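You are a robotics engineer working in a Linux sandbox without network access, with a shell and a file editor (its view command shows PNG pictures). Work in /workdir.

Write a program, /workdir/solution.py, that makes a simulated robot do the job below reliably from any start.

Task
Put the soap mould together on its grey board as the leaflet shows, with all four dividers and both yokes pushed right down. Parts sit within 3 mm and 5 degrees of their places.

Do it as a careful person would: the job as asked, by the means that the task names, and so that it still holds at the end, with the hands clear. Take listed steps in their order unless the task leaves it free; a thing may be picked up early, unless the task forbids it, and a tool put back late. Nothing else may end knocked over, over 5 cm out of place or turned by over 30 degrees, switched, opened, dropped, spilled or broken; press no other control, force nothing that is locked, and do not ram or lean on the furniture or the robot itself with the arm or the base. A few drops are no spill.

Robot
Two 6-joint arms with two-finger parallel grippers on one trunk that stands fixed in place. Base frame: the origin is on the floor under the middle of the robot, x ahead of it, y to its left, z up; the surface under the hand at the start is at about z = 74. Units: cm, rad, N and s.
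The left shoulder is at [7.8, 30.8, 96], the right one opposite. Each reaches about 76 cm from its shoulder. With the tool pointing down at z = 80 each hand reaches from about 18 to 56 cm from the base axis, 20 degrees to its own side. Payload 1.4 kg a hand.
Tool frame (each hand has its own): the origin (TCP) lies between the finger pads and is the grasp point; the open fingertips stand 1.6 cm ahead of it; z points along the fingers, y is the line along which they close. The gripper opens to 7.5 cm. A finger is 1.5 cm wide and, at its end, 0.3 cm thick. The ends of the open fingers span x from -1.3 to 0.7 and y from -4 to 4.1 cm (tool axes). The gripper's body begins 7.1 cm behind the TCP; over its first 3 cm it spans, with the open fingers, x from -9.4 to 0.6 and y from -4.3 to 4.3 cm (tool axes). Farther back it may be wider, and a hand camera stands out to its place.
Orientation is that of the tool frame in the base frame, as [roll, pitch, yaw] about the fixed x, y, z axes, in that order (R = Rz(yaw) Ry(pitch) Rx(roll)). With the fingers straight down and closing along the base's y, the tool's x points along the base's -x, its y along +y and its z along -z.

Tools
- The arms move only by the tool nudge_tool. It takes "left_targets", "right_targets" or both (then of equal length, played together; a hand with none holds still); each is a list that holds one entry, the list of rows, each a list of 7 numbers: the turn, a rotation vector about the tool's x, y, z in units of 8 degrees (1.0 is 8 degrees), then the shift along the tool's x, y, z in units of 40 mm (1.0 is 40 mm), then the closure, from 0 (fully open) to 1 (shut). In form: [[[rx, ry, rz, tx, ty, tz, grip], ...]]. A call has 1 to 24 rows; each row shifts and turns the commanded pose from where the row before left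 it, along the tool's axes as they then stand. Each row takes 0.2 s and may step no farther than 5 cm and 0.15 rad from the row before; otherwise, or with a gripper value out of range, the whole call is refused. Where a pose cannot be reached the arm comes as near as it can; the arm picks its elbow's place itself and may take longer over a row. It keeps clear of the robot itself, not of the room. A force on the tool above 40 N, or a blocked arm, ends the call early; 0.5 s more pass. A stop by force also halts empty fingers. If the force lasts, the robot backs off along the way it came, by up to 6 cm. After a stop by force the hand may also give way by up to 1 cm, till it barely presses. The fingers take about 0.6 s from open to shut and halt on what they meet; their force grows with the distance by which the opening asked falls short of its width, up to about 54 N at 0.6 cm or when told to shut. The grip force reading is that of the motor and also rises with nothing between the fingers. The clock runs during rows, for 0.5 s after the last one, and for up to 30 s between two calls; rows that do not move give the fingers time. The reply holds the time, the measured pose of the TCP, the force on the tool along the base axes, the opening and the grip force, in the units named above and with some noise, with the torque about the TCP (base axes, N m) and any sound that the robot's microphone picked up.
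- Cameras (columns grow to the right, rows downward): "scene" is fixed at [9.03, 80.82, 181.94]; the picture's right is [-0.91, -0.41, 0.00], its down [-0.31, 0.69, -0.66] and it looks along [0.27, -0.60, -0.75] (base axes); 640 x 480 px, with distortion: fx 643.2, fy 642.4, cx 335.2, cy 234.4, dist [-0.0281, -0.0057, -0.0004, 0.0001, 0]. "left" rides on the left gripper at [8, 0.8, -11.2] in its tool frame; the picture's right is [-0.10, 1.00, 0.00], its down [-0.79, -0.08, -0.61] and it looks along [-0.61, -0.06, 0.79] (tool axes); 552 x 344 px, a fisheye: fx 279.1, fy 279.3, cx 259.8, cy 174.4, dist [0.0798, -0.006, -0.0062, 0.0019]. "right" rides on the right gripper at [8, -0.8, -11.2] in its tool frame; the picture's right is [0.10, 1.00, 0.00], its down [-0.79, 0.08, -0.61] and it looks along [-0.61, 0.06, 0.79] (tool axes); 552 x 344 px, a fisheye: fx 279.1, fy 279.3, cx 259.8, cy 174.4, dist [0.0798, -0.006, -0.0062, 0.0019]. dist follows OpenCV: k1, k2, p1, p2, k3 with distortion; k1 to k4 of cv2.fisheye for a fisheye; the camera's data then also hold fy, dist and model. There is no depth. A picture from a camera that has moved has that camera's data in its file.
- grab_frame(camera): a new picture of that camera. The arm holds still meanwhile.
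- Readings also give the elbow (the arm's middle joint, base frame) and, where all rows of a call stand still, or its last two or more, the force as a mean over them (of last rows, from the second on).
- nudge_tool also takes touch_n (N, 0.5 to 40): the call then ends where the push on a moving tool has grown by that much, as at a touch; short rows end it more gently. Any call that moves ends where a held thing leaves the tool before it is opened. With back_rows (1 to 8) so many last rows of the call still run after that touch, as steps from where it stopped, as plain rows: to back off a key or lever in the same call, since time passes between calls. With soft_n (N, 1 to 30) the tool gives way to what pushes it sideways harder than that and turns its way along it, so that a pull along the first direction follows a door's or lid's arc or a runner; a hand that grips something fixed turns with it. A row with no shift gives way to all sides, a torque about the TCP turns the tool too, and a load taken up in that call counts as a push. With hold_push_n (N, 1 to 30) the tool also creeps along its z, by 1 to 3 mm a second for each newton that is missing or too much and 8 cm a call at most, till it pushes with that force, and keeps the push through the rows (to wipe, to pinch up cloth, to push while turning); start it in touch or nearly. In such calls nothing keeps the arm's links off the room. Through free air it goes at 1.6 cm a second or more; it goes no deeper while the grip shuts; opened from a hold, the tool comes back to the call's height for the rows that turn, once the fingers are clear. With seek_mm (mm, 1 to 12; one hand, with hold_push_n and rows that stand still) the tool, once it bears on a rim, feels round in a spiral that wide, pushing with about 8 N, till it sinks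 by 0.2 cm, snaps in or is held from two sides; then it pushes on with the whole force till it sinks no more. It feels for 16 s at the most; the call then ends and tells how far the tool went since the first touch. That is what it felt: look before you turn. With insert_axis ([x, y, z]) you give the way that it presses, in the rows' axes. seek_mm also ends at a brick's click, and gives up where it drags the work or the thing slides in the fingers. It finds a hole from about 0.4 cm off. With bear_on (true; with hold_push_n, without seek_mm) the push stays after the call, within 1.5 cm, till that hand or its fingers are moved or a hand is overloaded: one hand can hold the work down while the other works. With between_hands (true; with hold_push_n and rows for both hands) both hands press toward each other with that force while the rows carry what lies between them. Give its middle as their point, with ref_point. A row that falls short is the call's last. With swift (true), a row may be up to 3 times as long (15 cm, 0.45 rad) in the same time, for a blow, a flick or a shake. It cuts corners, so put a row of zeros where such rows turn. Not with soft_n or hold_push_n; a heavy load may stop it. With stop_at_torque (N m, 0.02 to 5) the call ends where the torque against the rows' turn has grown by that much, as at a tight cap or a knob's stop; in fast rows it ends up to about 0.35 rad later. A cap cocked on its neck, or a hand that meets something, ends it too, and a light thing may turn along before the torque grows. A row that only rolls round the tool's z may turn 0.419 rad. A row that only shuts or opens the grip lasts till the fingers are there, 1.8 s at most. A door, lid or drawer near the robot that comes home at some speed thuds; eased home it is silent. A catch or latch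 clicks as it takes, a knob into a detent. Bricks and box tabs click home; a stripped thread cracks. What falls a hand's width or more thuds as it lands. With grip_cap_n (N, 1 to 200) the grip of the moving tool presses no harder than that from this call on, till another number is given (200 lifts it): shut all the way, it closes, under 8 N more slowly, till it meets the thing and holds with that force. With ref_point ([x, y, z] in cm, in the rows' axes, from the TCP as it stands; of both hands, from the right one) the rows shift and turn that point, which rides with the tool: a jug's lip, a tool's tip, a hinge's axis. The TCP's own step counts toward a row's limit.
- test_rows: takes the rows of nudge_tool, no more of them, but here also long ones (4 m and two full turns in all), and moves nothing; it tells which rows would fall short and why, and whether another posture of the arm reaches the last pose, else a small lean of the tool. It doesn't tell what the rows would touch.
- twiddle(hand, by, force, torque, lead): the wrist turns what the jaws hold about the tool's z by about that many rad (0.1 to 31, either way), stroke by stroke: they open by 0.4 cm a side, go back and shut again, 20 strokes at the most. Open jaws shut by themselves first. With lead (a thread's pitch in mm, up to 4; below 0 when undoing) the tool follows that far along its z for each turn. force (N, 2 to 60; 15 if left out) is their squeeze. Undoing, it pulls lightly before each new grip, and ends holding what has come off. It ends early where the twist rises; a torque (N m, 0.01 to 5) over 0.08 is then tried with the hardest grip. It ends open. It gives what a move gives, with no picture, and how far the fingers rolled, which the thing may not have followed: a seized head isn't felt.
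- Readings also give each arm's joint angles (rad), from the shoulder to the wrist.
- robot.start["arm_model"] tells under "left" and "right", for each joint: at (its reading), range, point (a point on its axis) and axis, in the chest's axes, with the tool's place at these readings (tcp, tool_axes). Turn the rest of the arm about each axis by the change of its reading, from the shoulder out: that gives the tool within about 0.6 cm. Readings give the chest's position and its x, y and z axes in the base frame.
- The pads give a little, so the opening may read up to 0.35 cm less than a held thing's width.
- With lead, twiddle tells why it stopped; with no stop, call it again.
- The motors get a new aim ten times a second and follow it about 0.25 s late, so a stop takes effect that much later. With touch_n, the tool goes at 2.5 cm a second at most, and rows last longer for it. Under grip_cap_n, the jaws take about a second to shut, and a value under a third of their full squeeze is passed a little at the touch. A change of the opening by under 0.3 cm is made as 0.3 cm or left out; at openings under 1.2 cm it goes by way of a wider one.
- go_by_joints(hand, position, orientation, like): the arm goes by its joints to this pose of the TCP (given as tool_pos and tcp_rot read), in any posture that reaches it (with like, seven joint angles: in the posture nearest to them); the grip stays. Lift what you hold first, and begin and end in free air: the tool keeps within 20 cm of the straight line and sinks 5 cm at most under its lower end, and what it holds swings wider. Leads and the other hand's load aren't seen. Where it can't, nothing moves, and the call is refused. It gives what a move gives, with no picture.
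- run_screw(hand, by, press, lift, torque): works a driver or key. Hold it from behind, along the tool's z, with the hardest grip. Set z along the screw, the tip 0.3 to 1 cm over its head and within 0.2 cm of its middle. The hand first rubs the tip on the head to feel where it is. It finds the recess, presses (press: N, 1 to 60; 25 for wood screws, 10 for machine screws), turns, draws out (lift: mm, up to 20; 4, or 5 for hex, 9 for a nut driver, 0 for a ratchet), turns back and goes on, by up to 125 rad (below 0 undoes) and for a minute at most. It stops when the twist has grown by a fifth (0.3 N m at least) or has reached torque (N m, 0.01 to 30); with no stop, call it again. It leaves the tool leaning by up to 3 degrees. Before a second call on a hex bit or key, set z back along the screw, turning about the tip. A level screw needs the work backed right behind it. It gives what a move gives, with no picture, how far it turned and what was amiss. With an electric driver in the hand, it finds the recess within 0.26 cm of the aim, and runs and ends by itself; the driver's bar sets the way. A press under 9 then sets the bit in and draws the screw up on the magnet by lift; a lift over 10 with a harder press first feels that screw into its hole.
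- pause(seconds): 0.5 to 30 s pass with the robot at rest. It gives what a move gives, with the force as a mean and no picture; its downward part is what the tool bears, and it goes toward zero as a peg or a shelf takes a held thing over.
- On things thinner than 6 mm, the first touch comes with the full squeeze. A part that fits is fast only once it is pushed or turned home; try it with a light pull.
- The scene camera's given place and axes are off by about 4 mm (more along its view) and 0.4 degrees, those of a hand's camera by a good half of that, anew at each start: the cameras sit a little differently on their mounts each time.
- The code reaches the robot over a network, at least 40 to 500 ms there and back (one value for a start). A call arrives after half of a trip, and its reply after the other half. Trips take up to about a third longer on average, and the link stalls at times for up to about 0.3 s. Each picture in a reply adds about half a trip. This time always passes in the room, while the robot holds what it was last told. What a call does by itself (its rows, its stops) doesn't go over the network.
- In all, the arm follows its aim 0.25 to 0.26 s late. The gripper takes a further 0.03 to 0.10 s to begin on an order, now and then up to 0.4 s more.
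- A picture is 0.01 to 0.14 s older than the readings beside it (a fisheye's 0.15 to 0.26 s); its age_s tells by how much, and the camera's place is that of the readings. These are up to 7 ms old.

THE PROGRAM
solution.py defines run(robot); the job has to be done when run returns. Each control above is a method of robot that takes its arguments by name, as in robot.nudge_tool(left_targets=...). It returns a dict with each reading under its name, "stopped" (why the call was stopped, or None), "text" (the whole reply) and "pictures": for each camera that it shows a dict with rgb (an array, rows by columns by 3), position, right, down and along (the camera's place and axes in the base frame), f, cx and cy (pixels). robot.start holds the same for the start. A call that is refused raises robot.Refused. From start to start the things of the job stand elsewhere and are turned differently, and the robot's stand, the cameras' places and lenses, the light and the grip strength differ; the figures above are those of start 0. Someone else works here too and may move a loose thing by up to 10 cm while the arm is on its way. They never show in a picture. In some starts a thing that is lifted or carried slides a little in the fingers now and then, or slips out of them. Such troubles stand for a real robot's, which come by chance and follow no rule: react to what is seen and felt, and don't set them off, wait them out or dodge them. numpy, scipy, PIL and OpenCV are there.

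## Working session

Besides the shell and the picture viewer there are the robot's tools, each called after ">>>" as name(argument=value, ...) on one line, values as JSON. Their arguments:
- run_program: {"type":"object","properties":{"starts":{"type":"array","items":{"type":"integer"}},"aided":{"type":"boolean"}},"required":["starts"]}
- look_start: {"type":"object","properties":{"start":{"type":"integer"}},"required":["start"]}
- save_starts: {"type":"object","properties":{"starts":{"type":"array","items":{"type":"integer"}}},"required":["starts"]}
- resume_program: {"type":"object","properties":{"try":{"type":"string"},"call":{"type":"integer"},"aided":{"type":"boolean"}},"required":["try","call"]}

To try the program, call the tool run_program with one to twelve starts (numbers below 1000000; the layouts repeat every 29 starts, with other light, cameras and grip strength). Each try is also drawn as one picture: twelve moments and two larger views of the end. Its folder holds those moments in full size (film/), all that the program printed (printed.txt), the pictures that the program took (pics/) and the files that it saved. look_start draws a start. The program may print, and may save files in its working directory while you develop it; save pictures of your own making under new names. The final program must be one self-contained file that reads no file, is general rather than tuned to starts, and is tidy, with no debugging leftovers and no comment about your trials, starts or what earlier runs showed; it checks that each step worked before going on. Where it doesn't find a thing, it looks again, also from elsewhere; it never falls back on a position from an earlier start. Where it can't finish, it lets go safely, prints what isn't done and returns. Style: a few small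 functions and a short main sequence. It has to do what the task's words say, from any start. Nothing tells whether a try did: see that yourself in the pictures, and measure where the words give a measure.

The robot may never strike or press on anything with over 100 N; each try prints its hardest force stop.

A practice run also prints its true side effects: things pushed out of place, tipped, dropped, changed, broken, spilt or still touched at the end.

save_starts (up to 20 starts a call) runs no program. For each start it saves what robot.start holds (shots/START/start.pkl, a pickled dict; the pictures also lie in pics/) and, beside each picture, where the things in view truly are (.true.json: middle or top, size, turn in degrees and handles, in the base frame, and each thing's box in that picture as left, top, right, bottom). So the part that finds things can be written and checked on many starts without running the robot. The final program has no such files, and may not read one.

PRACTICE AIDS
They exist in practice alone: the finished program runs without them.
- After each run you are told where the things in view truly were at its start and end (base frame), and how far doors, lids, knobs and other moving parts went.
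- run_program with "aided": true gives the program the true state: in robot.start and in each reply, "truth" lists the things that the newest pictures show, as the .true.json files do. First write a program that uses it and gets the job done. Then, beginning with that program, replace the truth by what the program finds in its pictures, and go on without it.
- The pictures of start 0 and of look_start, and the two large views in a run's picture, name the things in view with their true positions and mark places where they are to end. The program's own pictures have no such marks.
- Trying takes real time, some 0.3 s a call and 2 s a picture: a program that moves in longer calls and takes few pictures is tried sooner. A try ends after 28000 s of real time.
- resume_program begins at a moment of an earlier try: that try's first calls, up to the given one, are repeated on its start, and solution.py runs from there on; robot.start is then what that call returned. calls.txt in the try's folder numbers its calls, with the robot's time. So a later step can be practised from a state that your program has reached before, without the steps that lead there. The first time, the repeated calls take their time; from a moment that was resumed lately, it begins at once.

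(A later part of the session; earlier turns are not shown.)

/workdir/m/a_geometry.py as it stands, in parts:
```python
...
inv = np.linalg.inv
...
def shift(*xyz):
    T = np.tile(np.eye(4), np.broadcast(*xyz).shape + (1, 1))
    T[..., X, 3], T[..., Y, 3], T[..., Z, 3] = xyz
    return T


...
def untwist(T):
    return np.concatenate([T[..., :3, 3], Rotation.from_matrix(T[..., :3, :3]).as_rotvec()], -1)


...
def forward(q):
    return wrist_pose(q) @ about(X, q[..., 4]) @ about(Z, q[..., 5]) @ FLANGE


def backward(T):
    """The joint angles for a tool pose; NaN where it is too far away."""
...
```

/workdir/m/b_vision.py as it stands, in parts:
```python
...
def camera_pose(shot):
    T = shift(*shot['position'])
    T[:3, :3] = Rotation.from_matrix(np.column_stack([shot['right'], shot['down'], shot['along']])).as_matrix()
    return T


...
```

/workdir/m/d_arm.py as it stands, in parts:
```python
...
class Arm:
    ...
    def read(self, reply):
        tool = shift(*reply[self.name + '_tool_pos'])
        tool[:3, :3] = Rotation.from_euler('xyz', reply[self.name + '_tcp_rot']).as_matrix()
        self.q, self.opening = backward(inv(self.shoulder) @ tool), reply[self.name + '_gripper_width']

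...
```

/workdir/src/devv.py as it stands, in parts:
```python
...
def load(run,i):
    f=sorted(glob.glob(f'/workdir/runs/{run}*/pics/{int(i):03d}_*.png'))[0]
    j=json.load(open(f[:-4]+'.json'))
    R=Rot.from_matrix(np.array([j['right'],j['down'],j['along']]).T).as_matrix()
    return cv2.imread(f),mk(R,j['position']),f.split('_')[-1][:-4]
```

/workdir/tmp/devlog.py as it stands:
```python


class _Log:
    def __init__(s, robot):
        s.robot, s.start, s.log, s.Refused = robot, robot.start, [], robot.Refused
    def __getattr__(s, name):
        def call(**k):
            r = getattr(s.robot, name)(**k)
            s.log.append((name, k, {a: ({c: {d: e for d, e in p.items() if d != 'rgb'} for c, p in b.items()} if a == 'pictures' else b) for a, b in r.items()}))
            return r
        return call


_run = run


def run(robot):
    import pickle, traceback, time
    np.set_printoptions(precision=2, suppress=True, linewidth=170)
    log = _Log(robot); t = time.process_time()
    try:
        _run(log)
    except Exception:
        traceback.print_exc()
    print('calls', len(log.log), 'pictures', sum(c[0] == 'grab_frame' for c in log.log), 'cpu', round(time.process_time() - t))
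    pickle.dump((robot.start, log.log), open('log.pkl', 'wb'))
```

View /workdir/tmp/a.png

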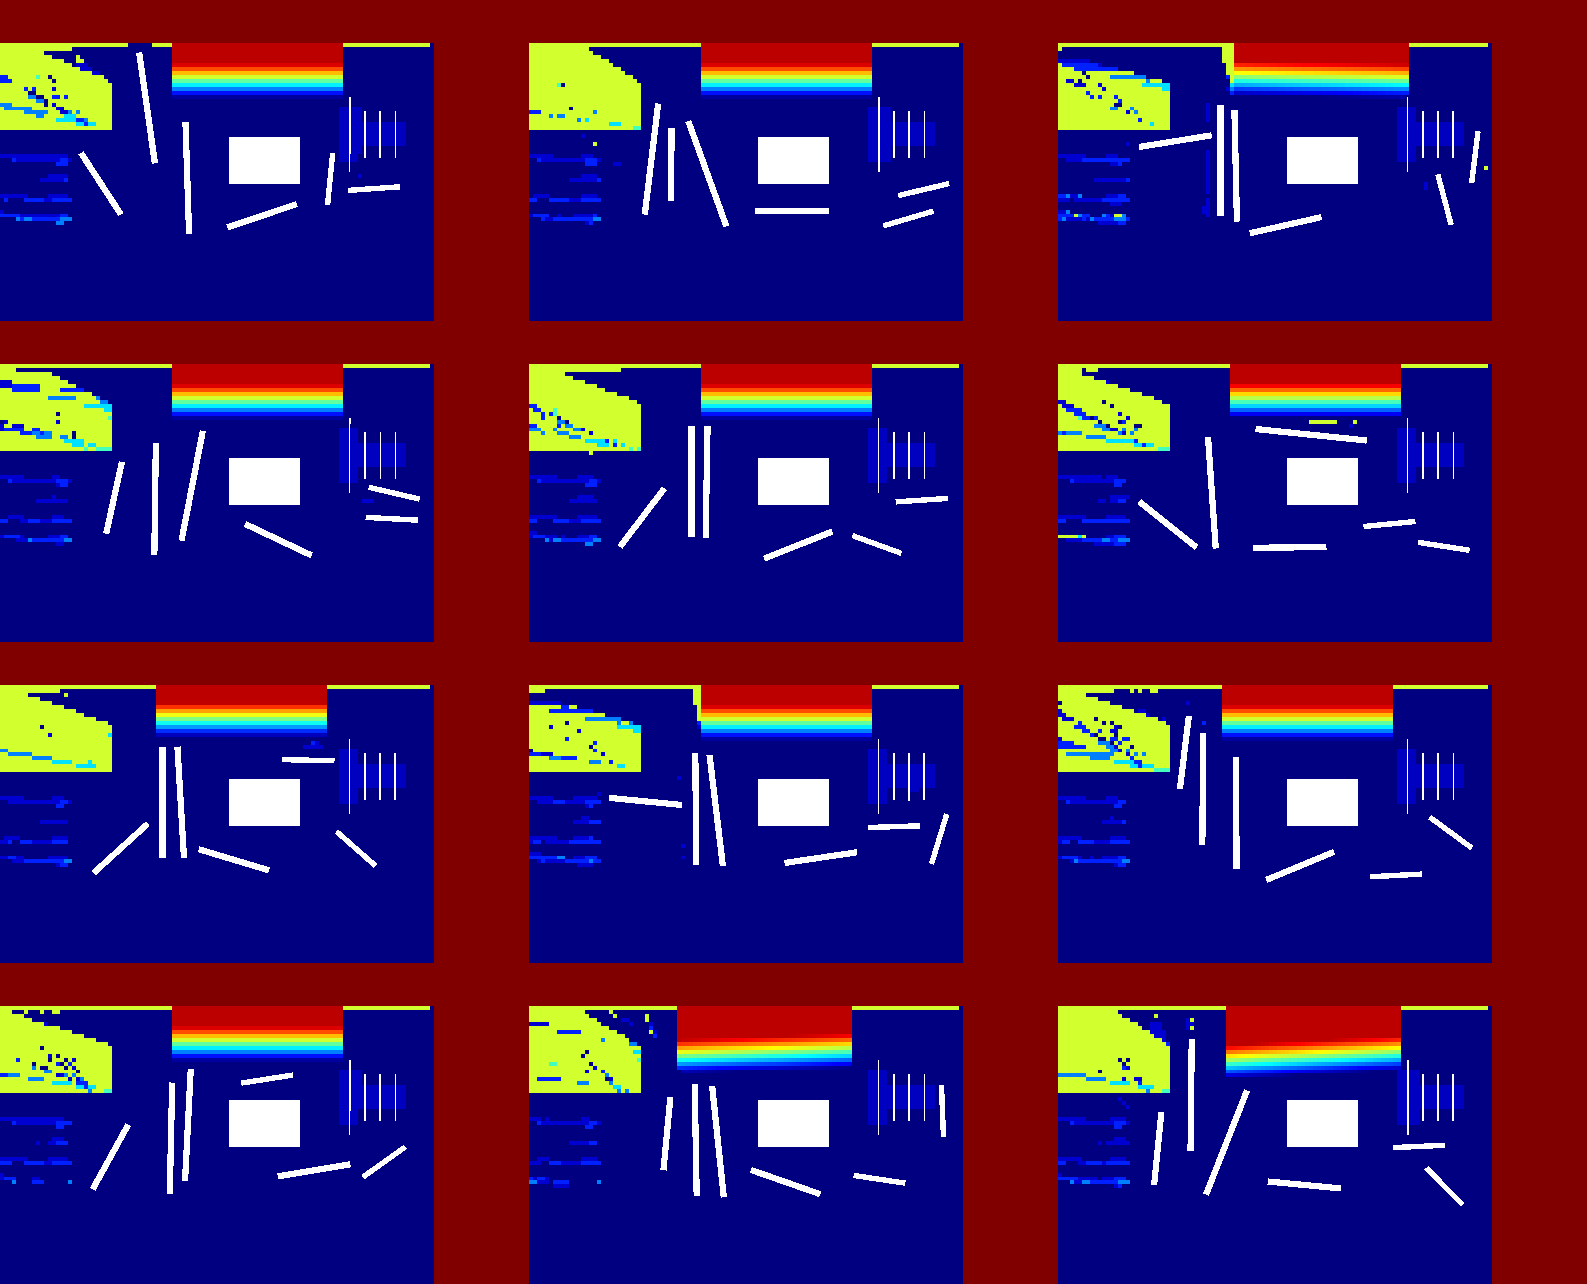

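```bash
cd /workdir; python3 - <<'E'
import pickle,numpy as np
np.set_printoptions(precision=2,suppress=True,linewidth=200)
o=pickle.load(open('runs/009_start11/log.pkl','rb'))
r=np.array(o['ramp']); sg=np.array([1,-1,1,-1,1,1])
print('cmd',r[::1,0][:90])
for j in range(6): print(j,(r[:,6+j]*sg[j]*100).round().astype(int).tolist())
for k in('rep','rep2'): print(k); print(np.array(o[k])[:,6:15])
E
```

```text
cmd [ 0.06  0.12  0.18  0.24  0.3   0.36  0.42  0.48  0.54  0.6   0.66  0.72  0.78  0.84  0.9   0.96  1.02  1.08  1.14  1.2   1.26  1.32  1.38  1.44  1.5   1.56  1.62  1.68  1.74  1.8   1.86  1.92  1.98
  2.04  2.1   2.16  2.22  2.28  2.34  2.4   2.34  2.28  2.22  2.16  2.1   2.04  1.98  1.92  1.86  1.8   1.74  1.68  1.62  1.56  1.5   1.44  1.38  1.32  1.26  1.2   1.14  1.08  1.02  0.96  0.9   0.84
  0.78  0.72  0.66  0.6   0.54  0.48  0.42  0.36  0.3   0.24  0.18  0.12  0.06  0.   -0.06 -0.12 -0.18 -0.24 -0.3  -0.36 -0.42 -0.48 -0.54 -0.6 ]
0 [-12, -11, -3, -3, 3, 3, 10, 12, 24, 26, 28, 33, 47, 47, 62, 63, 79, 76, 76, 81, 82, 89, 89, 91, 109, 114, 118, 121, 139, 148, 153, 157, 157, 160, 172, 176, 177, 184, 206, 199, 205, 200, 186, 195, 196, 195, 190, 179, 180, 172, 174, 171, 170, 169, 164, 163, 159, 149, 147, 132, 123, 124, 112, 113, 109, 111, 108, 101, 93, 92, 82, 81, 62, 60, 56, 58, 57, 50, 36, 22, 14, 16, -3, -4, -20, -24, -23, -28, -28, -31]
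1 [62, 65, 59, 61, 60, 60, 56, 55, 62, 63, 69, 64, 57, 57, 70, 65, 65, 70, 69, 69, 69, 74, 74, 73, 82, 83, 83, 83, 77, 94, 97, 97, 105, 104, 104, 126, 126, 114, 157, 138, 138, 143, 147, 148, 148, 146, 145, 153, 153, 152, 156, 154, 152, 155, 146, 147, 149, 151, 154, 146, 145, 142, 159, 146, 144, 139, 146, 144, 145, 143, 122, 125, 122, 120, 121, 129, 128, 89, 77, 89, 76, 52, 59, 57, 37, 42, 39, 33, 34, 34]
2 [29, 31, 18, 17, 18, 18, 33, 59, 63, 64, 131, 122, 112, 112, 130, 119, 121, 162, 163, 162, 163, 189, 189, 191, 198, 199, 201, 198, 186, 206, 218, 220, 231, 235, 230, 236, 241, 238, 288, 259, 264, 265, 274, 271, 273, 269, 267, 241, 243, 238, 246, 235, 232, 243, 224, 227, 232, 228, 230, 202, 217, 205, 155, 140, 139, 132, 143, 141, 135, 132, 113, 114, 115, 111, 112, 123, 124, 67, 39, 56, 32, -5, 6, 6, -32, -17, -15, -23, -24, -22]
3 [-28, -29, -35, -35, -33, -33, 24, 36, 35, 36, 101, 91, 85, 85, 98, 89, 91, 150, 152, 152, 153, 173, 173, 175, 176, 176, 177, 174, 167, 218, 211, 214, 226, 231, 224, 252, 257, 240, 267, 242, 247, 249, 255, 251, 256, 252, 251, 222, 224, 220, 227, 218, 216, 226, 210, 211, 215, 173, 175, 150, 166, 157, 133, 118, 119, 91, 105, 97, 102, 100, 101, 102, 107, 104, 104, 108, 109, 54, 43, 55, 28, -5, 5, 7, -54, -48, -44, -49, -51, -48]
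4 [-37, -37, -39, -30, -31, -31, -30, -24, -31, -31, 18, 18, 24, 24, 19, 28, 27, 75, 75, 74, 74, 78, 78, 78, 115, 114, 116, 116, 117, 110, 117, 116, 151, 151, 156, 156, 156, 158, 153, 213, 199, 202, 200, 201, 195, 196, 197, 200, 199, 201, 194, 195, 195, 162, 163, 163, 164, 159, 154, 137, 136, 136, 125, 112, 112, 99, 104, 94, 98, 98, 100, 95, 91, 95, 96, 47, 48, 48, 36, 47, 43, 46, 48, 48, 18, 11, 11, 3, 3, 3]
5 [-26, -26, -35, 5, -1, -1, 18, 17, 10, 8, 28, 36, 39, 39, 34, 56, 52, 75, 75, 71, 69, 97, 97, 95, 117, 111, 124, 122, 126, 142, 150, 146, 173, 170, 170, 190, 190, 195, 190, 231, 226, 230, 221, 224, 223, 223, 229, 205, 204, 212, 204, 207, 208, 169, 158, 159, 163, 159, 161, 148, 145, 144, 119, 113, 117, 106, 108, 82, 78, 79, 88, 61, 68, 59, 64, 44, 45, 32, 29, 31, 11, 11, 6, 8, 10, 14, 13, -22, -22, -19]
rep
[[-0.05 -0.37 -0.26  0.37  0.18 -0.17  0.03  0.05  0.39]
 [-0.1  -0.41 -0.39  0.48  0.06 -0.24  0.09  0.01  0.47]
 [-0.15 -0.37 -0.84  0.67  0.1  -0.15  0.23  0.08  0.64]
 [-0.1  -0.33 -0.63  0.47  0.22 -0.14  0.16  0.12  0.52]
 [-0.06 -0.4  -0.25  0.16  0.21 -0.18  0.1   0.11  0.41]
 [-0.09 -0.36  0.02  0.18  0.14 -0.12  0.   -0.03  0.26]
 [-0.01 -0.48 -0.11  0.28  0.06 -0.21  0.01  0.04  0.41]
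 [-0.05 -0.4  -0.46  0.6   0.18 -0.17  0.04  0.06  0.5 ]]
rep2
[[ 0.26 -1.32  1.13 -0.78  0.58  0.66 -0.18  0.27  0.5 ]
 [ 0.35 -1.34  0.78 -0.67  0.41  0.55 -0.09  0.38  0.67]
 [ 0.28 -0.95  0.    0.09  0.56  0.47 -0.08  0.38  0.71]
 [ 0.23 -0.97  0.26 -0.14  0.58  0.58 -0.08  0.33  0.61]
 [ 0.19 -1.03  0.3  -0.35  0.47  0.55  0.02  0.33  0.64]
 [ 0.35 -1.19  0.5  -0.14  0.31  0.3  -0.17  0.3   0.68]
 [ 0.32 -1.07  0.36 -0.58  0.53  0.4   0.    0.48  0.65]
 [ 0.44 -1.08  1.05 -0.85  0.5   0.43 -0.25  0.39  0.36]]
```

```bash
cd /workdir; cat > tmp/t9.py <<'E'
exec(open('/workdir/tmp/lib.py').read())
np.set_printoptions(precision=3)
rows=[]
for s in (0,2,6,11,13,15,18,23,24,25,26,28):
    st,L=pickle.load(open(f'runs/010_start{s}/log.pkl','rb')); o=[]
    for (n0,k0,r0),(n,k,r) in zip(L,L[1:]):
        if n=='grab_frame' and k['camera']=='right':
            T=shift(*r0['right_tool_pos']); T[:3,:3]=Rotation.from_euler('xyz',r0['right_tcp_rot']).as_matrix()
            j=np.array(r0['right_joint angles'])[[0,1,3,4,5,6]]; o.append((T,camera_pose(r['pictures']['right']),j,backward(shift(-6,30,-96)@T)))
    T,C,J,Q=map(np.array,zip(*o))
    if s==0: print(np.c_[J,Q])
    Jq=J*[1,1,1,1,-1,-1]+[0,0,0,0,np.pi/2,0]; F=shift(6,-30,96)@forward(Jq)
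    M=inv(T[0])@C[0]; Ct=C@inv(M)
    d=lambda A,B:(lambda e:(e-e.mean(0))*np.sqrt(len(e)/(len(e)-1)))(untwist(inv(A)@B))*[10,10,10,57.3,57.3,57.3]
    rows.append(np.c_[d(T,Ct),d(T,F),d(F,Ct)])
r=np.vstack(rows); v=r.var(0).reshape(3,6); print(np.sqrt(v))
print('tool',np.sqrt(abs(v[0]+v[1]-v[2])/2),'cam',np.sqrt(abs(v[0]+v[2]-v[1])/2),'joint',np.sqrt(abs(v[1]+v[2]-v[0])/2))
# the idle arm's readings over a run
st,L=pickle.load(open(f'runs/010_start6/log.pkl','rb'))
print(np.array([r['left_tool_pos']+r['left_tcp_rot']+r['left_joint angles'] for n,k,r in L if 'left_tool_pos' in r])[2::3])
E
python3 tmp/t9.py
```

```text
[[ 0.3    0.26   1.597  1.309  1.564  0.298  0.3    0.26   1.597  1.309  0.008 -0.298]
 [ 0.483  0.55   1.239  1.204  1.545 -0.002  0.484  0.55   1.241  1.204  0.027  0.001]
 [ 0.377  0.351  1.45   1.442  1.538 -0.545  0.377  0.351  1.449  1.442  0.034  0.545]
 [-0.248  0.291  1.518  1.443  1.559 -0.009 -0.248  0.291  1.519  1.444  0.013  0.009]
 [-0.061  0.525  1.236  1.274  1.719  0.606 -0.062  0.526  1.234  1.276 -0.148 -0.606]
 [-0.206  0.695  0.874  1.386  1.346 -0.682 -0.205  0.696  0.873  1.387  0.226  0.681]
 [ 0.459  0.798  0.693  1.438  1.719  0.421  0.459  0.8    0.689  1.441 -0.148 -0.42 ]]
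[[0.405 0.376 0.187 0.046 0.046 0.039]
 [0.223 0.239 0.226 0.056 0.062 0.06 ]
 [0.432 0.402 0.249 0.056 0.066 0.05 ]]
tool [0.116 0.136 0.11  0.031 0.028 0.036] cam [0.388 0.35  0.151 0.033 0.036 0.014] joint [0.19  0.197 0.198 0.046 0.055 0.048]
[[ 25.32   35.11  101.03   -3.14   -0.003  -2.88   -0.26   -0.099   0.      1.801   1.443   1.569   0.003]
 [ 25.31   35.12  101.02   -3.14   -0.003  -2.878  -0.26   -0.099   0.      1.801   1.443   1.569   0.003]
 [ 25.28   35.11  100.98   -3.14   -0.003  -2.878  -0.26   -0.101   0.      1.803   1.442   1.569   0.003]
 [ 25.27   35.11  100.97   -3.14   -0.003  -2.876  -0.262  -0.101   0.      1.805   1.442   1.569   0.003]
 [ 25.25   35.11  100.96   -3.14   -0.003  -2.876  -0.262  -0.101   0.      1.805   1.442   1.569   0.003]
 [ 25.24   35.11  100.95   -3.14   -0.003  -2.876  -0.262  -0.101   0.      1.805   1.442   1.569   0.003]
 [ 25.24   35.11  100.95   -3.14   -0.004  -2.875  -0.262  -0.103   0.      1.806   1.442   1.569   0.003]
 [ 25.23   35.1   100.96   -3.14   -0.005  -2.878  -0.26   -0.101   0.      1.805   1.443   1.569   0.003]]
```

```bash
cd /workdir && ls && cat build.sh && cat m/a_geometry.py m/b_vision.py m/c_belief.py
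```

```text
__pycache__
build.sh
m
pics
runs
shots
solution.py
src
start0
tmp
#!/bin/bash
# build.sh MAIN [final]
cd /workdir
cat m/[a-y]_*.py $1 > solution.py
[ -z "$2" ] && cat tmp/devlog.py >> solution.py
python3 -m py_compile solution.py && wc -l solution.py
"""Puts the soap mould together on its board.

The hand cameras find the board and the parts. Every picture also corrects a model of the arm
that took it, so that a held part can be set over its place to a fraction of a millimetre.
Lengths are in cm. World axes are the board's: x along it, y away from the robot, z up from the table.
"""
from itertools import product

import cv2
import numpy as np
from scipy import ndimage
from scipy.linalg import block_diag
from scipy.spatial.transform import Rotation

inv = np.linalg.inv
DEG = np.pi / 180
X, Y, Z = 0, 1, 2


class Trouble(Exception):
    """A step did not work out."""


# ---------------------------------------------------------------- poses (all may be stacked)

def shift(*xyz):
    T = np.tile(np.eye(4), np.broadcast(*xyz).shape + (1, 1))
    T[..., X, 3], T[..., Y, 3], T[..., Z, 3] = xyz
    return T


def about(axis, angle):
    T = np.tile(np.eye(4), np.shape(angle) + (1, 1))
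    i, j = (axis + 1) % 3, (axis + 2) % 3
    T[..., i, i] = T[..., j, j] = np.cos(angle)
    T[..., j, i], T[..., i, j] = np.sin(angle), -np.sin(angle)
    return T


def twist(v):
    """The pose with shift v[:3] and rotation vector v[3:]."""
    T = shift(v[..., 0], v[..., 1], v[..., 2])
    T[..., :3, :3] = Rotation.from_rotvec(v[..., 3:]).as_matrix()
    return T


def untwist(T):
    return np.concatenate([T[..., :3, 3], Rotation.from_matrix(T[..., :3, :3]).as_rotvec()], -1)


def flat(x, y, yaw, z=0.):
    return shift(x, y, z) @ about(Z, yaw)


def heading(T):
    return np.arctan2(T[..., Y, X], T[..., X, X])


def put(T, points):
    return points @ np.swapaxes(T[..., :3, :3], -1, -2) + T[..., None, :3, 3]


def length(v):
    return np.linalg.norm(v, axis=-1)


# ---------------------------------------------------------------- the arm, from its shoulder
# Joints: swing, shoulder, elbow, wrist pitch, wrist roll, tool turn.

SHOULDERS = {'right': (6, -30, 0), 'left': (6, 30, 0)}
UPPER_ARM, FOREARM, WRIST = 26.4, np.hypot(24.5, 6), 7.4
ELBOW_BEND = np.arctan2(6, 24.5)
DOWN = about(Y, np.pi)
FLANGE = DOWN @ shift(4.4, 0, 16.63)
LOWEST = np.array([-2.4, -1.4, .35, -1.5, -1.45, -2.02])
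HIGHEST = np.array([2.4, 1.9, 2.9, 1.5, 1.45, 2.02])


def wrist_pose(q):
    upper, fore, pitch = q[..., 1], q[..., 1] + q[..., 2] - ELBOW_BEND, q[..., 1:4].sum(-1) - np.pi
    out = 2 + UPPER_ARM * np.sin(upper) + FOREARM * np.sin(fore) - WRIST * np.sin(pitch)
    up = UPPER_ARM * np.cos(upper) + FOREARM * np.cos(fore) - WRIST * np.cos(pitch)
    return about(Z, q[..., 0]) @ shift(out, 0, up) @ about(Y, pitch)


def forward(q):
    return wrist_pose(q) @ about(X, q[..., 4]) @ about(Z, q[..., 5]) @ FLANGE


def backward(T):
    """The joint angles for a tool pose; NaN where it is too far away."""
    T = T @ inv(FLANGE)
    swing = np.arctan2(T[..., Y, 3], T[..., X, 3])
    M = about(Z, -swing) @ T
    pitch = np.arctan2(M[..., X, Z], M[..., Z, Z])
    out, up = M[..., X, 3] - 2 + WRIST * np.sin(pitch), M[..., Z, 3] + WRIST * np.cos(pitch)
    cosine = (out**2 + up**2 - UPPER_ARM**2 - FOREARM**2) / (2 * UPPER_ARM * FOREARM)
    bend = np.arccos(np.where(abs(cosine) <= 1, cosine, np.nan))
    upper = np.arctan2(out, up) - np.arctan2(FOREARM * np.sin(bend), UPPER_ARM + FOREARM * np.cos(bend))
    elbow = bend + ELBOW_BEND
    roll, turn = -np.arcsin(np.clip(M[..., Y, Z], -1, 1)), np.arctan2(M[..., Y, X], M[..., Y, Y])
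    return np.stack([swing, upper, elbow, pitch - upper - elbow + np.pi, roll, turn], -1)


def slack(q):
    """How far the nearest joint is from the end of its range (below zero: out of reach)."""
    return np.nan_to_num(np.minimum(q - LOWEST, HIGHEST - q).min(-1), nan=-1)


# A finger in slices: (z, lowest x, thickness); it reaches to x = 0.6 throughout.
FINGER = np.array([(1.6, -.7, .38), (0, -1.8, .66), (-1, -2.5, .86), (-3, -4, 1.68),
                   (-5, -6.2, 2.55), (-6, -9.4, 2.7), (-7.5, -9.4, 2.7)])
WIDE = 7.5


# ---------------------------------------------------------------- the things

TABLE, GREY, WHITE, WOOD, RED, BLUE, BROWN = range(7)


class Shape:
    """A solid made of boxes (x0, x1, y0, y1, z0, z1), each mirrored along x. Grooves face +y."""

    def __init__(self, name, colour, *boxes):
        self.name, self.colour = name, colour
        boxes = [b for x0, x1, *rest in boxes
                 for b in ([(-x1, x1, *rest)] if x0 == 0 else [(x0, x1, *rest), (-x1, -x0, *rest)])]
        self.boxes = np.array(boxes, float).reshape(-1, 3, 2)
        self.bounds = np.stack([self.boxes[..., 0].min(0), self.boxes[..., 1].max(0)], -1)
        self.half_length, self.half_width, self.height = self.bounds[:, 1]
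        self.points, self.tangents = self.edges()

    def edges(self, step=.25):
        """Points along all edges, and the way each edge runs."""
        cuts = [np.unique(self.boxes[:, axis]) for axis in range(3)]
        cells = np.stack(np.meshgrid(*[(c[1:] + c[:-1]) / 2 for c in cuts], indexing='ij'), -1)[..., None, :]
        solid = np.pad(((cells > self.boxes[..., 0]) & (cells < self.boxes[..., 1])).all(-1).any(-1), 1)
        points, axes = [], []
        for a, b, c in (X, Y, Z), (Y, X, Z), (Z, X, Y):
            s = np.moveaxis(solid, a, 0)[1:-1]
            for i, j, k in np.argwhere(s[:, 1:, 1:] ^ s[:, :-1, 1:] ^ s[:, 1:, :-1] ^ s[:, :-1, :-1]):
                count = max(1, int((cuts[a][i + 1] - cuts[a][i]) / step))
                run = np.zeros((count, 3))
                run[:, a] = np.linspace(cuts[a][i], cuts[a][i + 1], 2 * count + 1)[1::2]
                run[:, b], run[:, c] = cuts[b][j], cuts[c][k]
                points.append(run)
                axes += [a] * count
        return np.vstack(points), np.eye(3)[axes]


BOARD = Shape('board', GREY, (0, 15.14, -8.98, 8.98, 0, 1.4),
              (0, 9.97, 7.74, 8.98, 1.4, 2.55), (0, 9.97, -8.98, -7.74, 1.4, 2.55),
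              (14.12, 15.14, 5.83, 8.98, 1.4, 2.55), (14.12, 15.14, -8.98, -5.83, 1.4, 2.55))
PLATE = Shape('plate', WHITE, (0, 8.98, -5.98, 5.98, 1.4, 2.18))
SIDE = Shape('side', WOOD, (0, 8.98, -.78, .78, 0, 5.49), (0, 11.32, -.78, .18, 0, 5.49),
             (10.57, 11.32, -.78, .78, 0, 5.49), (11.32, 13.99, -.78, .78, 0, 4.49), (13.09, 13.99, -.78, .78, 0, 5.49))
END = Shape('end', WOOD, (0, 6.535, -.675, .285, 0, 5.49), (.288, 6.535, -.675, .675, 0, 5.49))
LONG = Shape('long divider', WHITE, (0, 9.38, -.19, .19, 0, 2.21),
             (.28, 4.22, -.19, .19, 0, 4.49), (4.78, 9.38, -.19, .19, 0, 4.49))
CROSS = Shape('cross divider', BLUE, (0, 5.94, -.19, .19, 2.28, 4.49), (.275, 5.94, -.19, .19, 0, 4.49))
YOKE = Shape('yoke', RED, (0, 9.19, -.775, .775, 1.21, 2.98), (0, 5.96, -.775, .775, 0, 2.98),
             (7.75, 9.19, -.775, .775, 0, 2.98))

# Where the parts belong, in the leaflet's order.
SEATS = {SIDE: [flat(0, 6.875, np.pi, 1.4), flat(0, -6.875, 0, 1.4)],
         END: [flat(9.775, 0, 90 * DEG, 1.4), flat(-9.775, 0, -90 * DEG, 1.4)],
         LONG: [flat(0, 0, 0, 2.2)],
         CROSS: [flat(x, 0, 90 * DEG, 2.2) for x in (0, -4.5, 4.5)],
         YOKE: [flat(x, 0, 90 * DEG, 4.7) for x in (-12.2, 12.2)]}
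GROOVED = SIDE, END
RACK_FLOOR = .6


# ---------------------------------------------------------------- pictures

# Each colour as (log red/green, log blue/green, log brightness) beside the gripper's grey, and its spread.
HUES = np.array([[-.3, -.17, .75], [-.03, .05, .2], [0, -.03, 1.25], [.28, -.65, .7],
                 [.55, -.2, .1], [-1, .5, .4], [.4, -.38, 0]], np.float32)
SPREADS = np.array([[.1, .09, .45], [.07, .07, .35], [.07, .08, .35], [.1, .2, .5],
                    [.15, .12, .5], [.35, .2, .6], [.1, .12, .5]], np.float32)


def camera_pose(shot):
    T = shift(*shot['position'])
    T[:3, :3] = Rotation.from_matrix(np.column_stack([shot['right'], shot['down'], shot['along']])).as_matrix()
    return T


def sample(image, uv):
    """The image's values at these pixels (rows by columns by 2), zero outside."""
    uv = uv.astype(np.float32)
    return cv2.remap(image, uv[..., 0], uv[..., 1], cv2.INTER_LINEAR)


class Picture:
    """A hand camera's picture, with its colours told apart and the hand masked out."""

    def __init__(self, shot, arm):
        self.arm, self.q, self.pose = arm, arm.q, None
        self.rgb = shot['rgb'].astype(np.float32)
        self.focus, self.centre = np.array([shot['f'], shot['fy']]), np.array([shot['cx'], shot['cy']])
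        self.bulge = [*shot['dist'][::-1], 1]
        smooth = cv2.GaussianBlur(self.rgb, (0, 0), .6) + 2
        r, g, b = np.moveaxis(np.log(smooth / np.median(smooth[305:335, 200:330], (0, 1))), -1, 0)
        self.tone = np.stack([r - g, b - g, g], -1)
        odds = np.array([np.exp(-.5 * (((self.tone - h) / s)**2).sum(-1)) for h, s in zip(HUES, SPREADS)])
        self.clear = self.beside_hand(inv(arm.mount), arm.opening)
        self.colours = odds / (odds.sum(0) + 1e-3) * self.clear

    def pixels(self, points):
        aside = np.sqrt(points[..., X]**2 + points[..., Y]**2) + 1e-9
        angle = np.minimum(np.arctan2(aside, points[..., Z]), 1.4)
        return points[..., :2] * (angle * np.polyval(self.bulge, angle**2) / aside)[..., None] * self.focus + self.centre

    def rays(self, uv):
        xy = (uv - self.centre) / self.focus
        angle = radius = length(xy)[..., None] + 1e-9
        for _ in range(6):
            angle = radius / np.polyval(self.bulge, angle**2)
        return np.concatenate([xy * np.sin(angle) / radius, np.cos(angle)], -1)

    def beside_hand(self, tool, opening):
        solids = [list(product((-9.4, .6), np.linspace(-5, 5, 5), (-5.7, -11)))]
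        for side, i in product((-1, 1), range(len(FINGER) - 1)):
            solids.append([(x, side * (opening / 2 + y), z)
                           for z, x0, thick in FINGER[i:i + 2] for x in (x0, .6) for y in (0, thick)])
        clear = np.pad(np.ones(np.array(self.rgb.shape[:2]) - 2, np.uint8), 1)
        for corners in solids:
            cv2.fillConvexPoly(clear, cv2.convexHull(self.pixels(put(tool, np.array(corners))).astype(np.int32)), 0)
        return (ndimage.distance_transform_edt(clear) > 6).astype(np.float32)

    def at(self, image, points):
        """The values of one of this picture's layers where it shows these world points."""
        return sample(image, self.pixels(put(inv(self.pose), points)))


def cast(rays, scene):
    """For each ray from the camera: the distance to what it hits, that thing's index and a number for the face."""
    depth, thing, face = np.full(len(rays), 1e3), np.full(len(rays), -1), np.zeros(len(rays), int)
    for index, (shape, pose) in enumerate(scene):
        eye, ways = inv(pose)[:3, 3], rays @ pose[:3, :3] + 1e-12
        a, b = (shape.bounds[:, 0] - eye) / ways, (shape.bounds[:, 1] - eye) / ways
        near = np.flatnonzero(np.minimum(a, b).max(1) < np.maximum(a, b).min(1))
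        for box in shape.boxes:
            a, b = (box[:, 0] - eye) / ways[near], (box[:, 1] - eye) / ways[near]
            enter, axis = np.minimum(a, b).max(1), np.minimum(a, b).argmax(1)
            hit = (enter > 0) & (enter < np.maximum(a, b).min(1)) & (enter < depth[near])
            i, enter, axis = near[hit], enter[hit], axis[hit]
            depth[i], thing[i] = enter, index
            face[i] = 10000 * index + axis + 3 * np.round(50 * (eye[axis] + enter * ways[i, axis]))
    return depth, thing, face


class Edges:
    """The edge points of a scene (shapes, posed in camera axes) that a picture should show."""

    def __init__(self, picture, scene, wanted):
        owner = np.concatenate([np.full(len(scene[i][0].points), i) for i in wanted])
        own = np.vstack([scene[i][0].points for i in wanted])
        spots = np.vstack([put(scene[i][1], scene[i][0].points) for i in wanted])
        ways = np.vstack([scene[i][0].tangents @ scene[i][1][:3, :3].T for i in wanted])
        uv = picture.pixels(spots)
        along = picture.pixels(spots + .01 * ways) - uv
        normal = along[:, ::-1] * [1, -1] / (length(along)[:, None] + 1e-9)
        keep = np.flatnonzero((sample(picture.clear, uv[None])[0] > .99) & (length(spots) < 60))
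        keep = keep[cast(spots[keep] / length(spots[keep])[:, None], scene)[0] > length(spots[keep]) - .03]
        beside = uv[keep, None] + normal[keep, None] * np.array([-2.2, -.15, .15, 2.2])[:, None]
        _, thing, face = cast(picture.rays(beside).reshape(-1, 3), scene)
        face, colour = face.reshape(-1, 4), np.array([s.colour for s, _ in scene] + [TABLE])[thing].reshape(-1, 4)
        self.crisp, self.outline = [(v[:, 0] == v[:, 1]) & (v[:, 1] != v[:, 2]) & (v[:, 2] == v[:, 3])
                                    for v in (face, colour)]
        self.owner, self.points, self.uv, self.normal = owner[keep], own[keep], uv[keep], normal[keep]
        self.sides = colour[:, 1:3]
        self.weight = np.minimum(1, length(along[keep]) * 8)

    def find(self, picture, reach):
        """How far along its normal each point's edge really lies, and the weight of that finding."""
        if not len(self.uv):
            return np.zeros(0), np.zeros(0)
        step = .5 if reach > 3 else .25
        pad, row = int(2 / step), np.arange(len(self.uv))
        ticks = np.arange(-reach - 2, reach + 2.01, step)
        lines = self.uv[:, None] + self.normal[:, None] * ticks[:, None]
        colours = np.array([sample(layer, lines) for layer in picture.colours])
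        lead = colours[self.sides[:, 0], row] - colours[self.sides[:, 1], row]
        change, ticks = lead[:, :-2 * pad] - lead[:, 2 * pad:], ticks[pad:-pad]
        nearness = np.exp(-.5 * (ticks / reach)**2) * (sample(picture.clear, lines)[:, pad:-pad] > .5)
        if reach > 3:
            best = (change * nearness).argmax(1)
            return ticks[best], self.weight * self.outline * ((change * nearness)[row, best] > .5)
        along = self.normal[:, None, ::-1] * [1, -1]
        shade = sum(sample(picture.rgb, lines + k * along) for k in (-1, 0, 1)) / 3
        slope = length(shade[:, pad + 3:3 - pad] - shade[:, pad - 3:-3 - pad])
        best = (slope * nearness).argmax(1)
        peak = slope[row, best]
        crest = np.maximum(slope - .6 * peak[:, None], 0) * (abs(ticks - ticks[best, None]) < 1.6)
        found = (self.crisp & (peak > 9) & (abs(ticks[best]) < reach)
                 & ((self.sides[:, 0] == self.sides[:, 1]) | (change[row, best] > .2)))
        return crest @ ticks / (crest.sum(1) + 1e-9), self.weight * found * np.minimum(1, peak / 30)**2


# ---------------------------------------------------------------- what is known, and how well

def spread(cm, degrees):
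    """Standard deviations for a pose: three shifts and three turns."""
    return np.r_[np.broadcast_to(cm, 3), np.broadcast_to(degrees, 3) * DEG]


class Belief:
    """All unknown numbers with their covariance: a Kalman filter's state."""

    def __init__(self):
        self.x, self.P = np.zeros(0), np.zeros((0, 0))

    def add(self, sigma):
        self.x, self.P = np.r_[self.x, 0 * sigma], block_diag(self.P, np.diag(sigma**2))
        return np.arange(len(self.x) - len(sigma), len(self.x))

    def fade(self, at, sigma, keep=0.):
        self.x[at] *= keep
        self.P[at] *= keep
        self.P[:, at] *= keep
        self.loosen(at, sigma * np.sqrt(1 - keep**2))

    def loosen(self, at, sigma):
        self.P[at, at] += sigma**2


class Thing:
    """A body whose pose the pictures refine. While an arm holds it, that pose is in the tool's axes."""

    def __init__(self, belief, shape, pose, sigma):
        self.belief, self.shape, self.at = belief, shape, belief.add(sigma)
        self.origin, self.holder, self.seat = pose, None, None
        self.shown, self.match = 0, 0.

    def reset(self, pose, sigma, holder=None):
        self.origin, self.holder = pose, holder
        self.belief.fade(self.at, sigma)

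    def own_pose(self, x=None):
        return self.origin @ twist((self.belief.x if x is None else x)[..., self.at])

    def pose(self, x=None):
        return self.holder.tool(x=x) @ self.own_pose(x) if self.holder else self.own_pose(x)


STANDING = spread((.5, .5, .02), (.2, .1, 3))
FIXED = spread(1e-3, 1e-3)


def findings(picture, scene, wanted, reach):
    """Edge points as lines in the picture: owner, own coordinates, line normal, line offset, weight."""
    edges = Edges(picture, scene, wanted)
    offset, weight = edges.find(picture, reach)
    return edges, (edges.owner, edges.points, edges.normal, (edges.normal * edges.uv).sum(1) + offset, weight)


def misses(picture, poses, lines):
    """How many pixels each point lies off its line, and how that changes with the pose matrix of its owner."""
    owner, points, normal, offset, _ = lines
    points = np.c_[points, np.ones(len(points))]
    spots = np.einsum('nij,nj->ni', poses[owner, :3], points)
    across = (picture.pixels(spots + 1e-4 * np.eye(4, 3, -1)[:, None]) * normal).sum(-1)
    return across[0] - offset, (((across[1:] - across[0]).T / 1e-4)[:, :, None] * points[:, None]).reshape(-1, 12)


def adjust(picture, poses_for, x, prior, lines, scale):
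    """Robust Gauss-Newton steps that bring the edge points onto their lines. Gives the state and its information."""
    mean, information = prior
    for _ in range(3):
        poses = poses_for(x + 1e-5 * np.eye(len(x) + 1, len(x), -1))
        slopes = (poses[:, 1:, :3] - poses[:, :1, :3]).reshape(len(poses), len(x), 12) / 1e-5
        miss, gain = misses(picture, poses[:, 0], lines)
        J = np.zeros((len(miss), len(x)))
        for i in np.unique(lines[0]):
            J[lines[0] == i] = gain[lines[0] == i] @ slopes[i].T
        weight = lines[-1] / (1 + (miss / scale)**2)**2 / max(2 * scale, 1)**2
        H = information + J.T @ (J * weight[:, None])
        x = x - np.linalg.solve(H, information @ (x - mean) + J.T @ (weight * miss))
    return x, H


def fit(picture, shapes, poses_for, x, prior, wanted, reach):
    """Fits the state to a picture, from coarse to fine. Also gives, by shape, the edge points due and the share found."""
    for reach in [r for r in (30, 20, 12, 6, 3) if r <= reach] + [2, 2]:
        edges, lines = findings(picture, list(zip(shapes, poses_for(x))), wanted, reach)
        x, H = adjust(picture, poses_for, x, prior, lines, reach / (2.5 if reach > 3 else 4))
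    good = (abs(misses(picture, poses_for(x), lines)[0]) < .8) & (lines[-1] > 0)
    due = np.bincount(edges.owner, edges.crisp, len(shapes))
    return x, H, due, np.bincount(edges.owner, good, len(shapes)) / np.maximum(due, 1)
```

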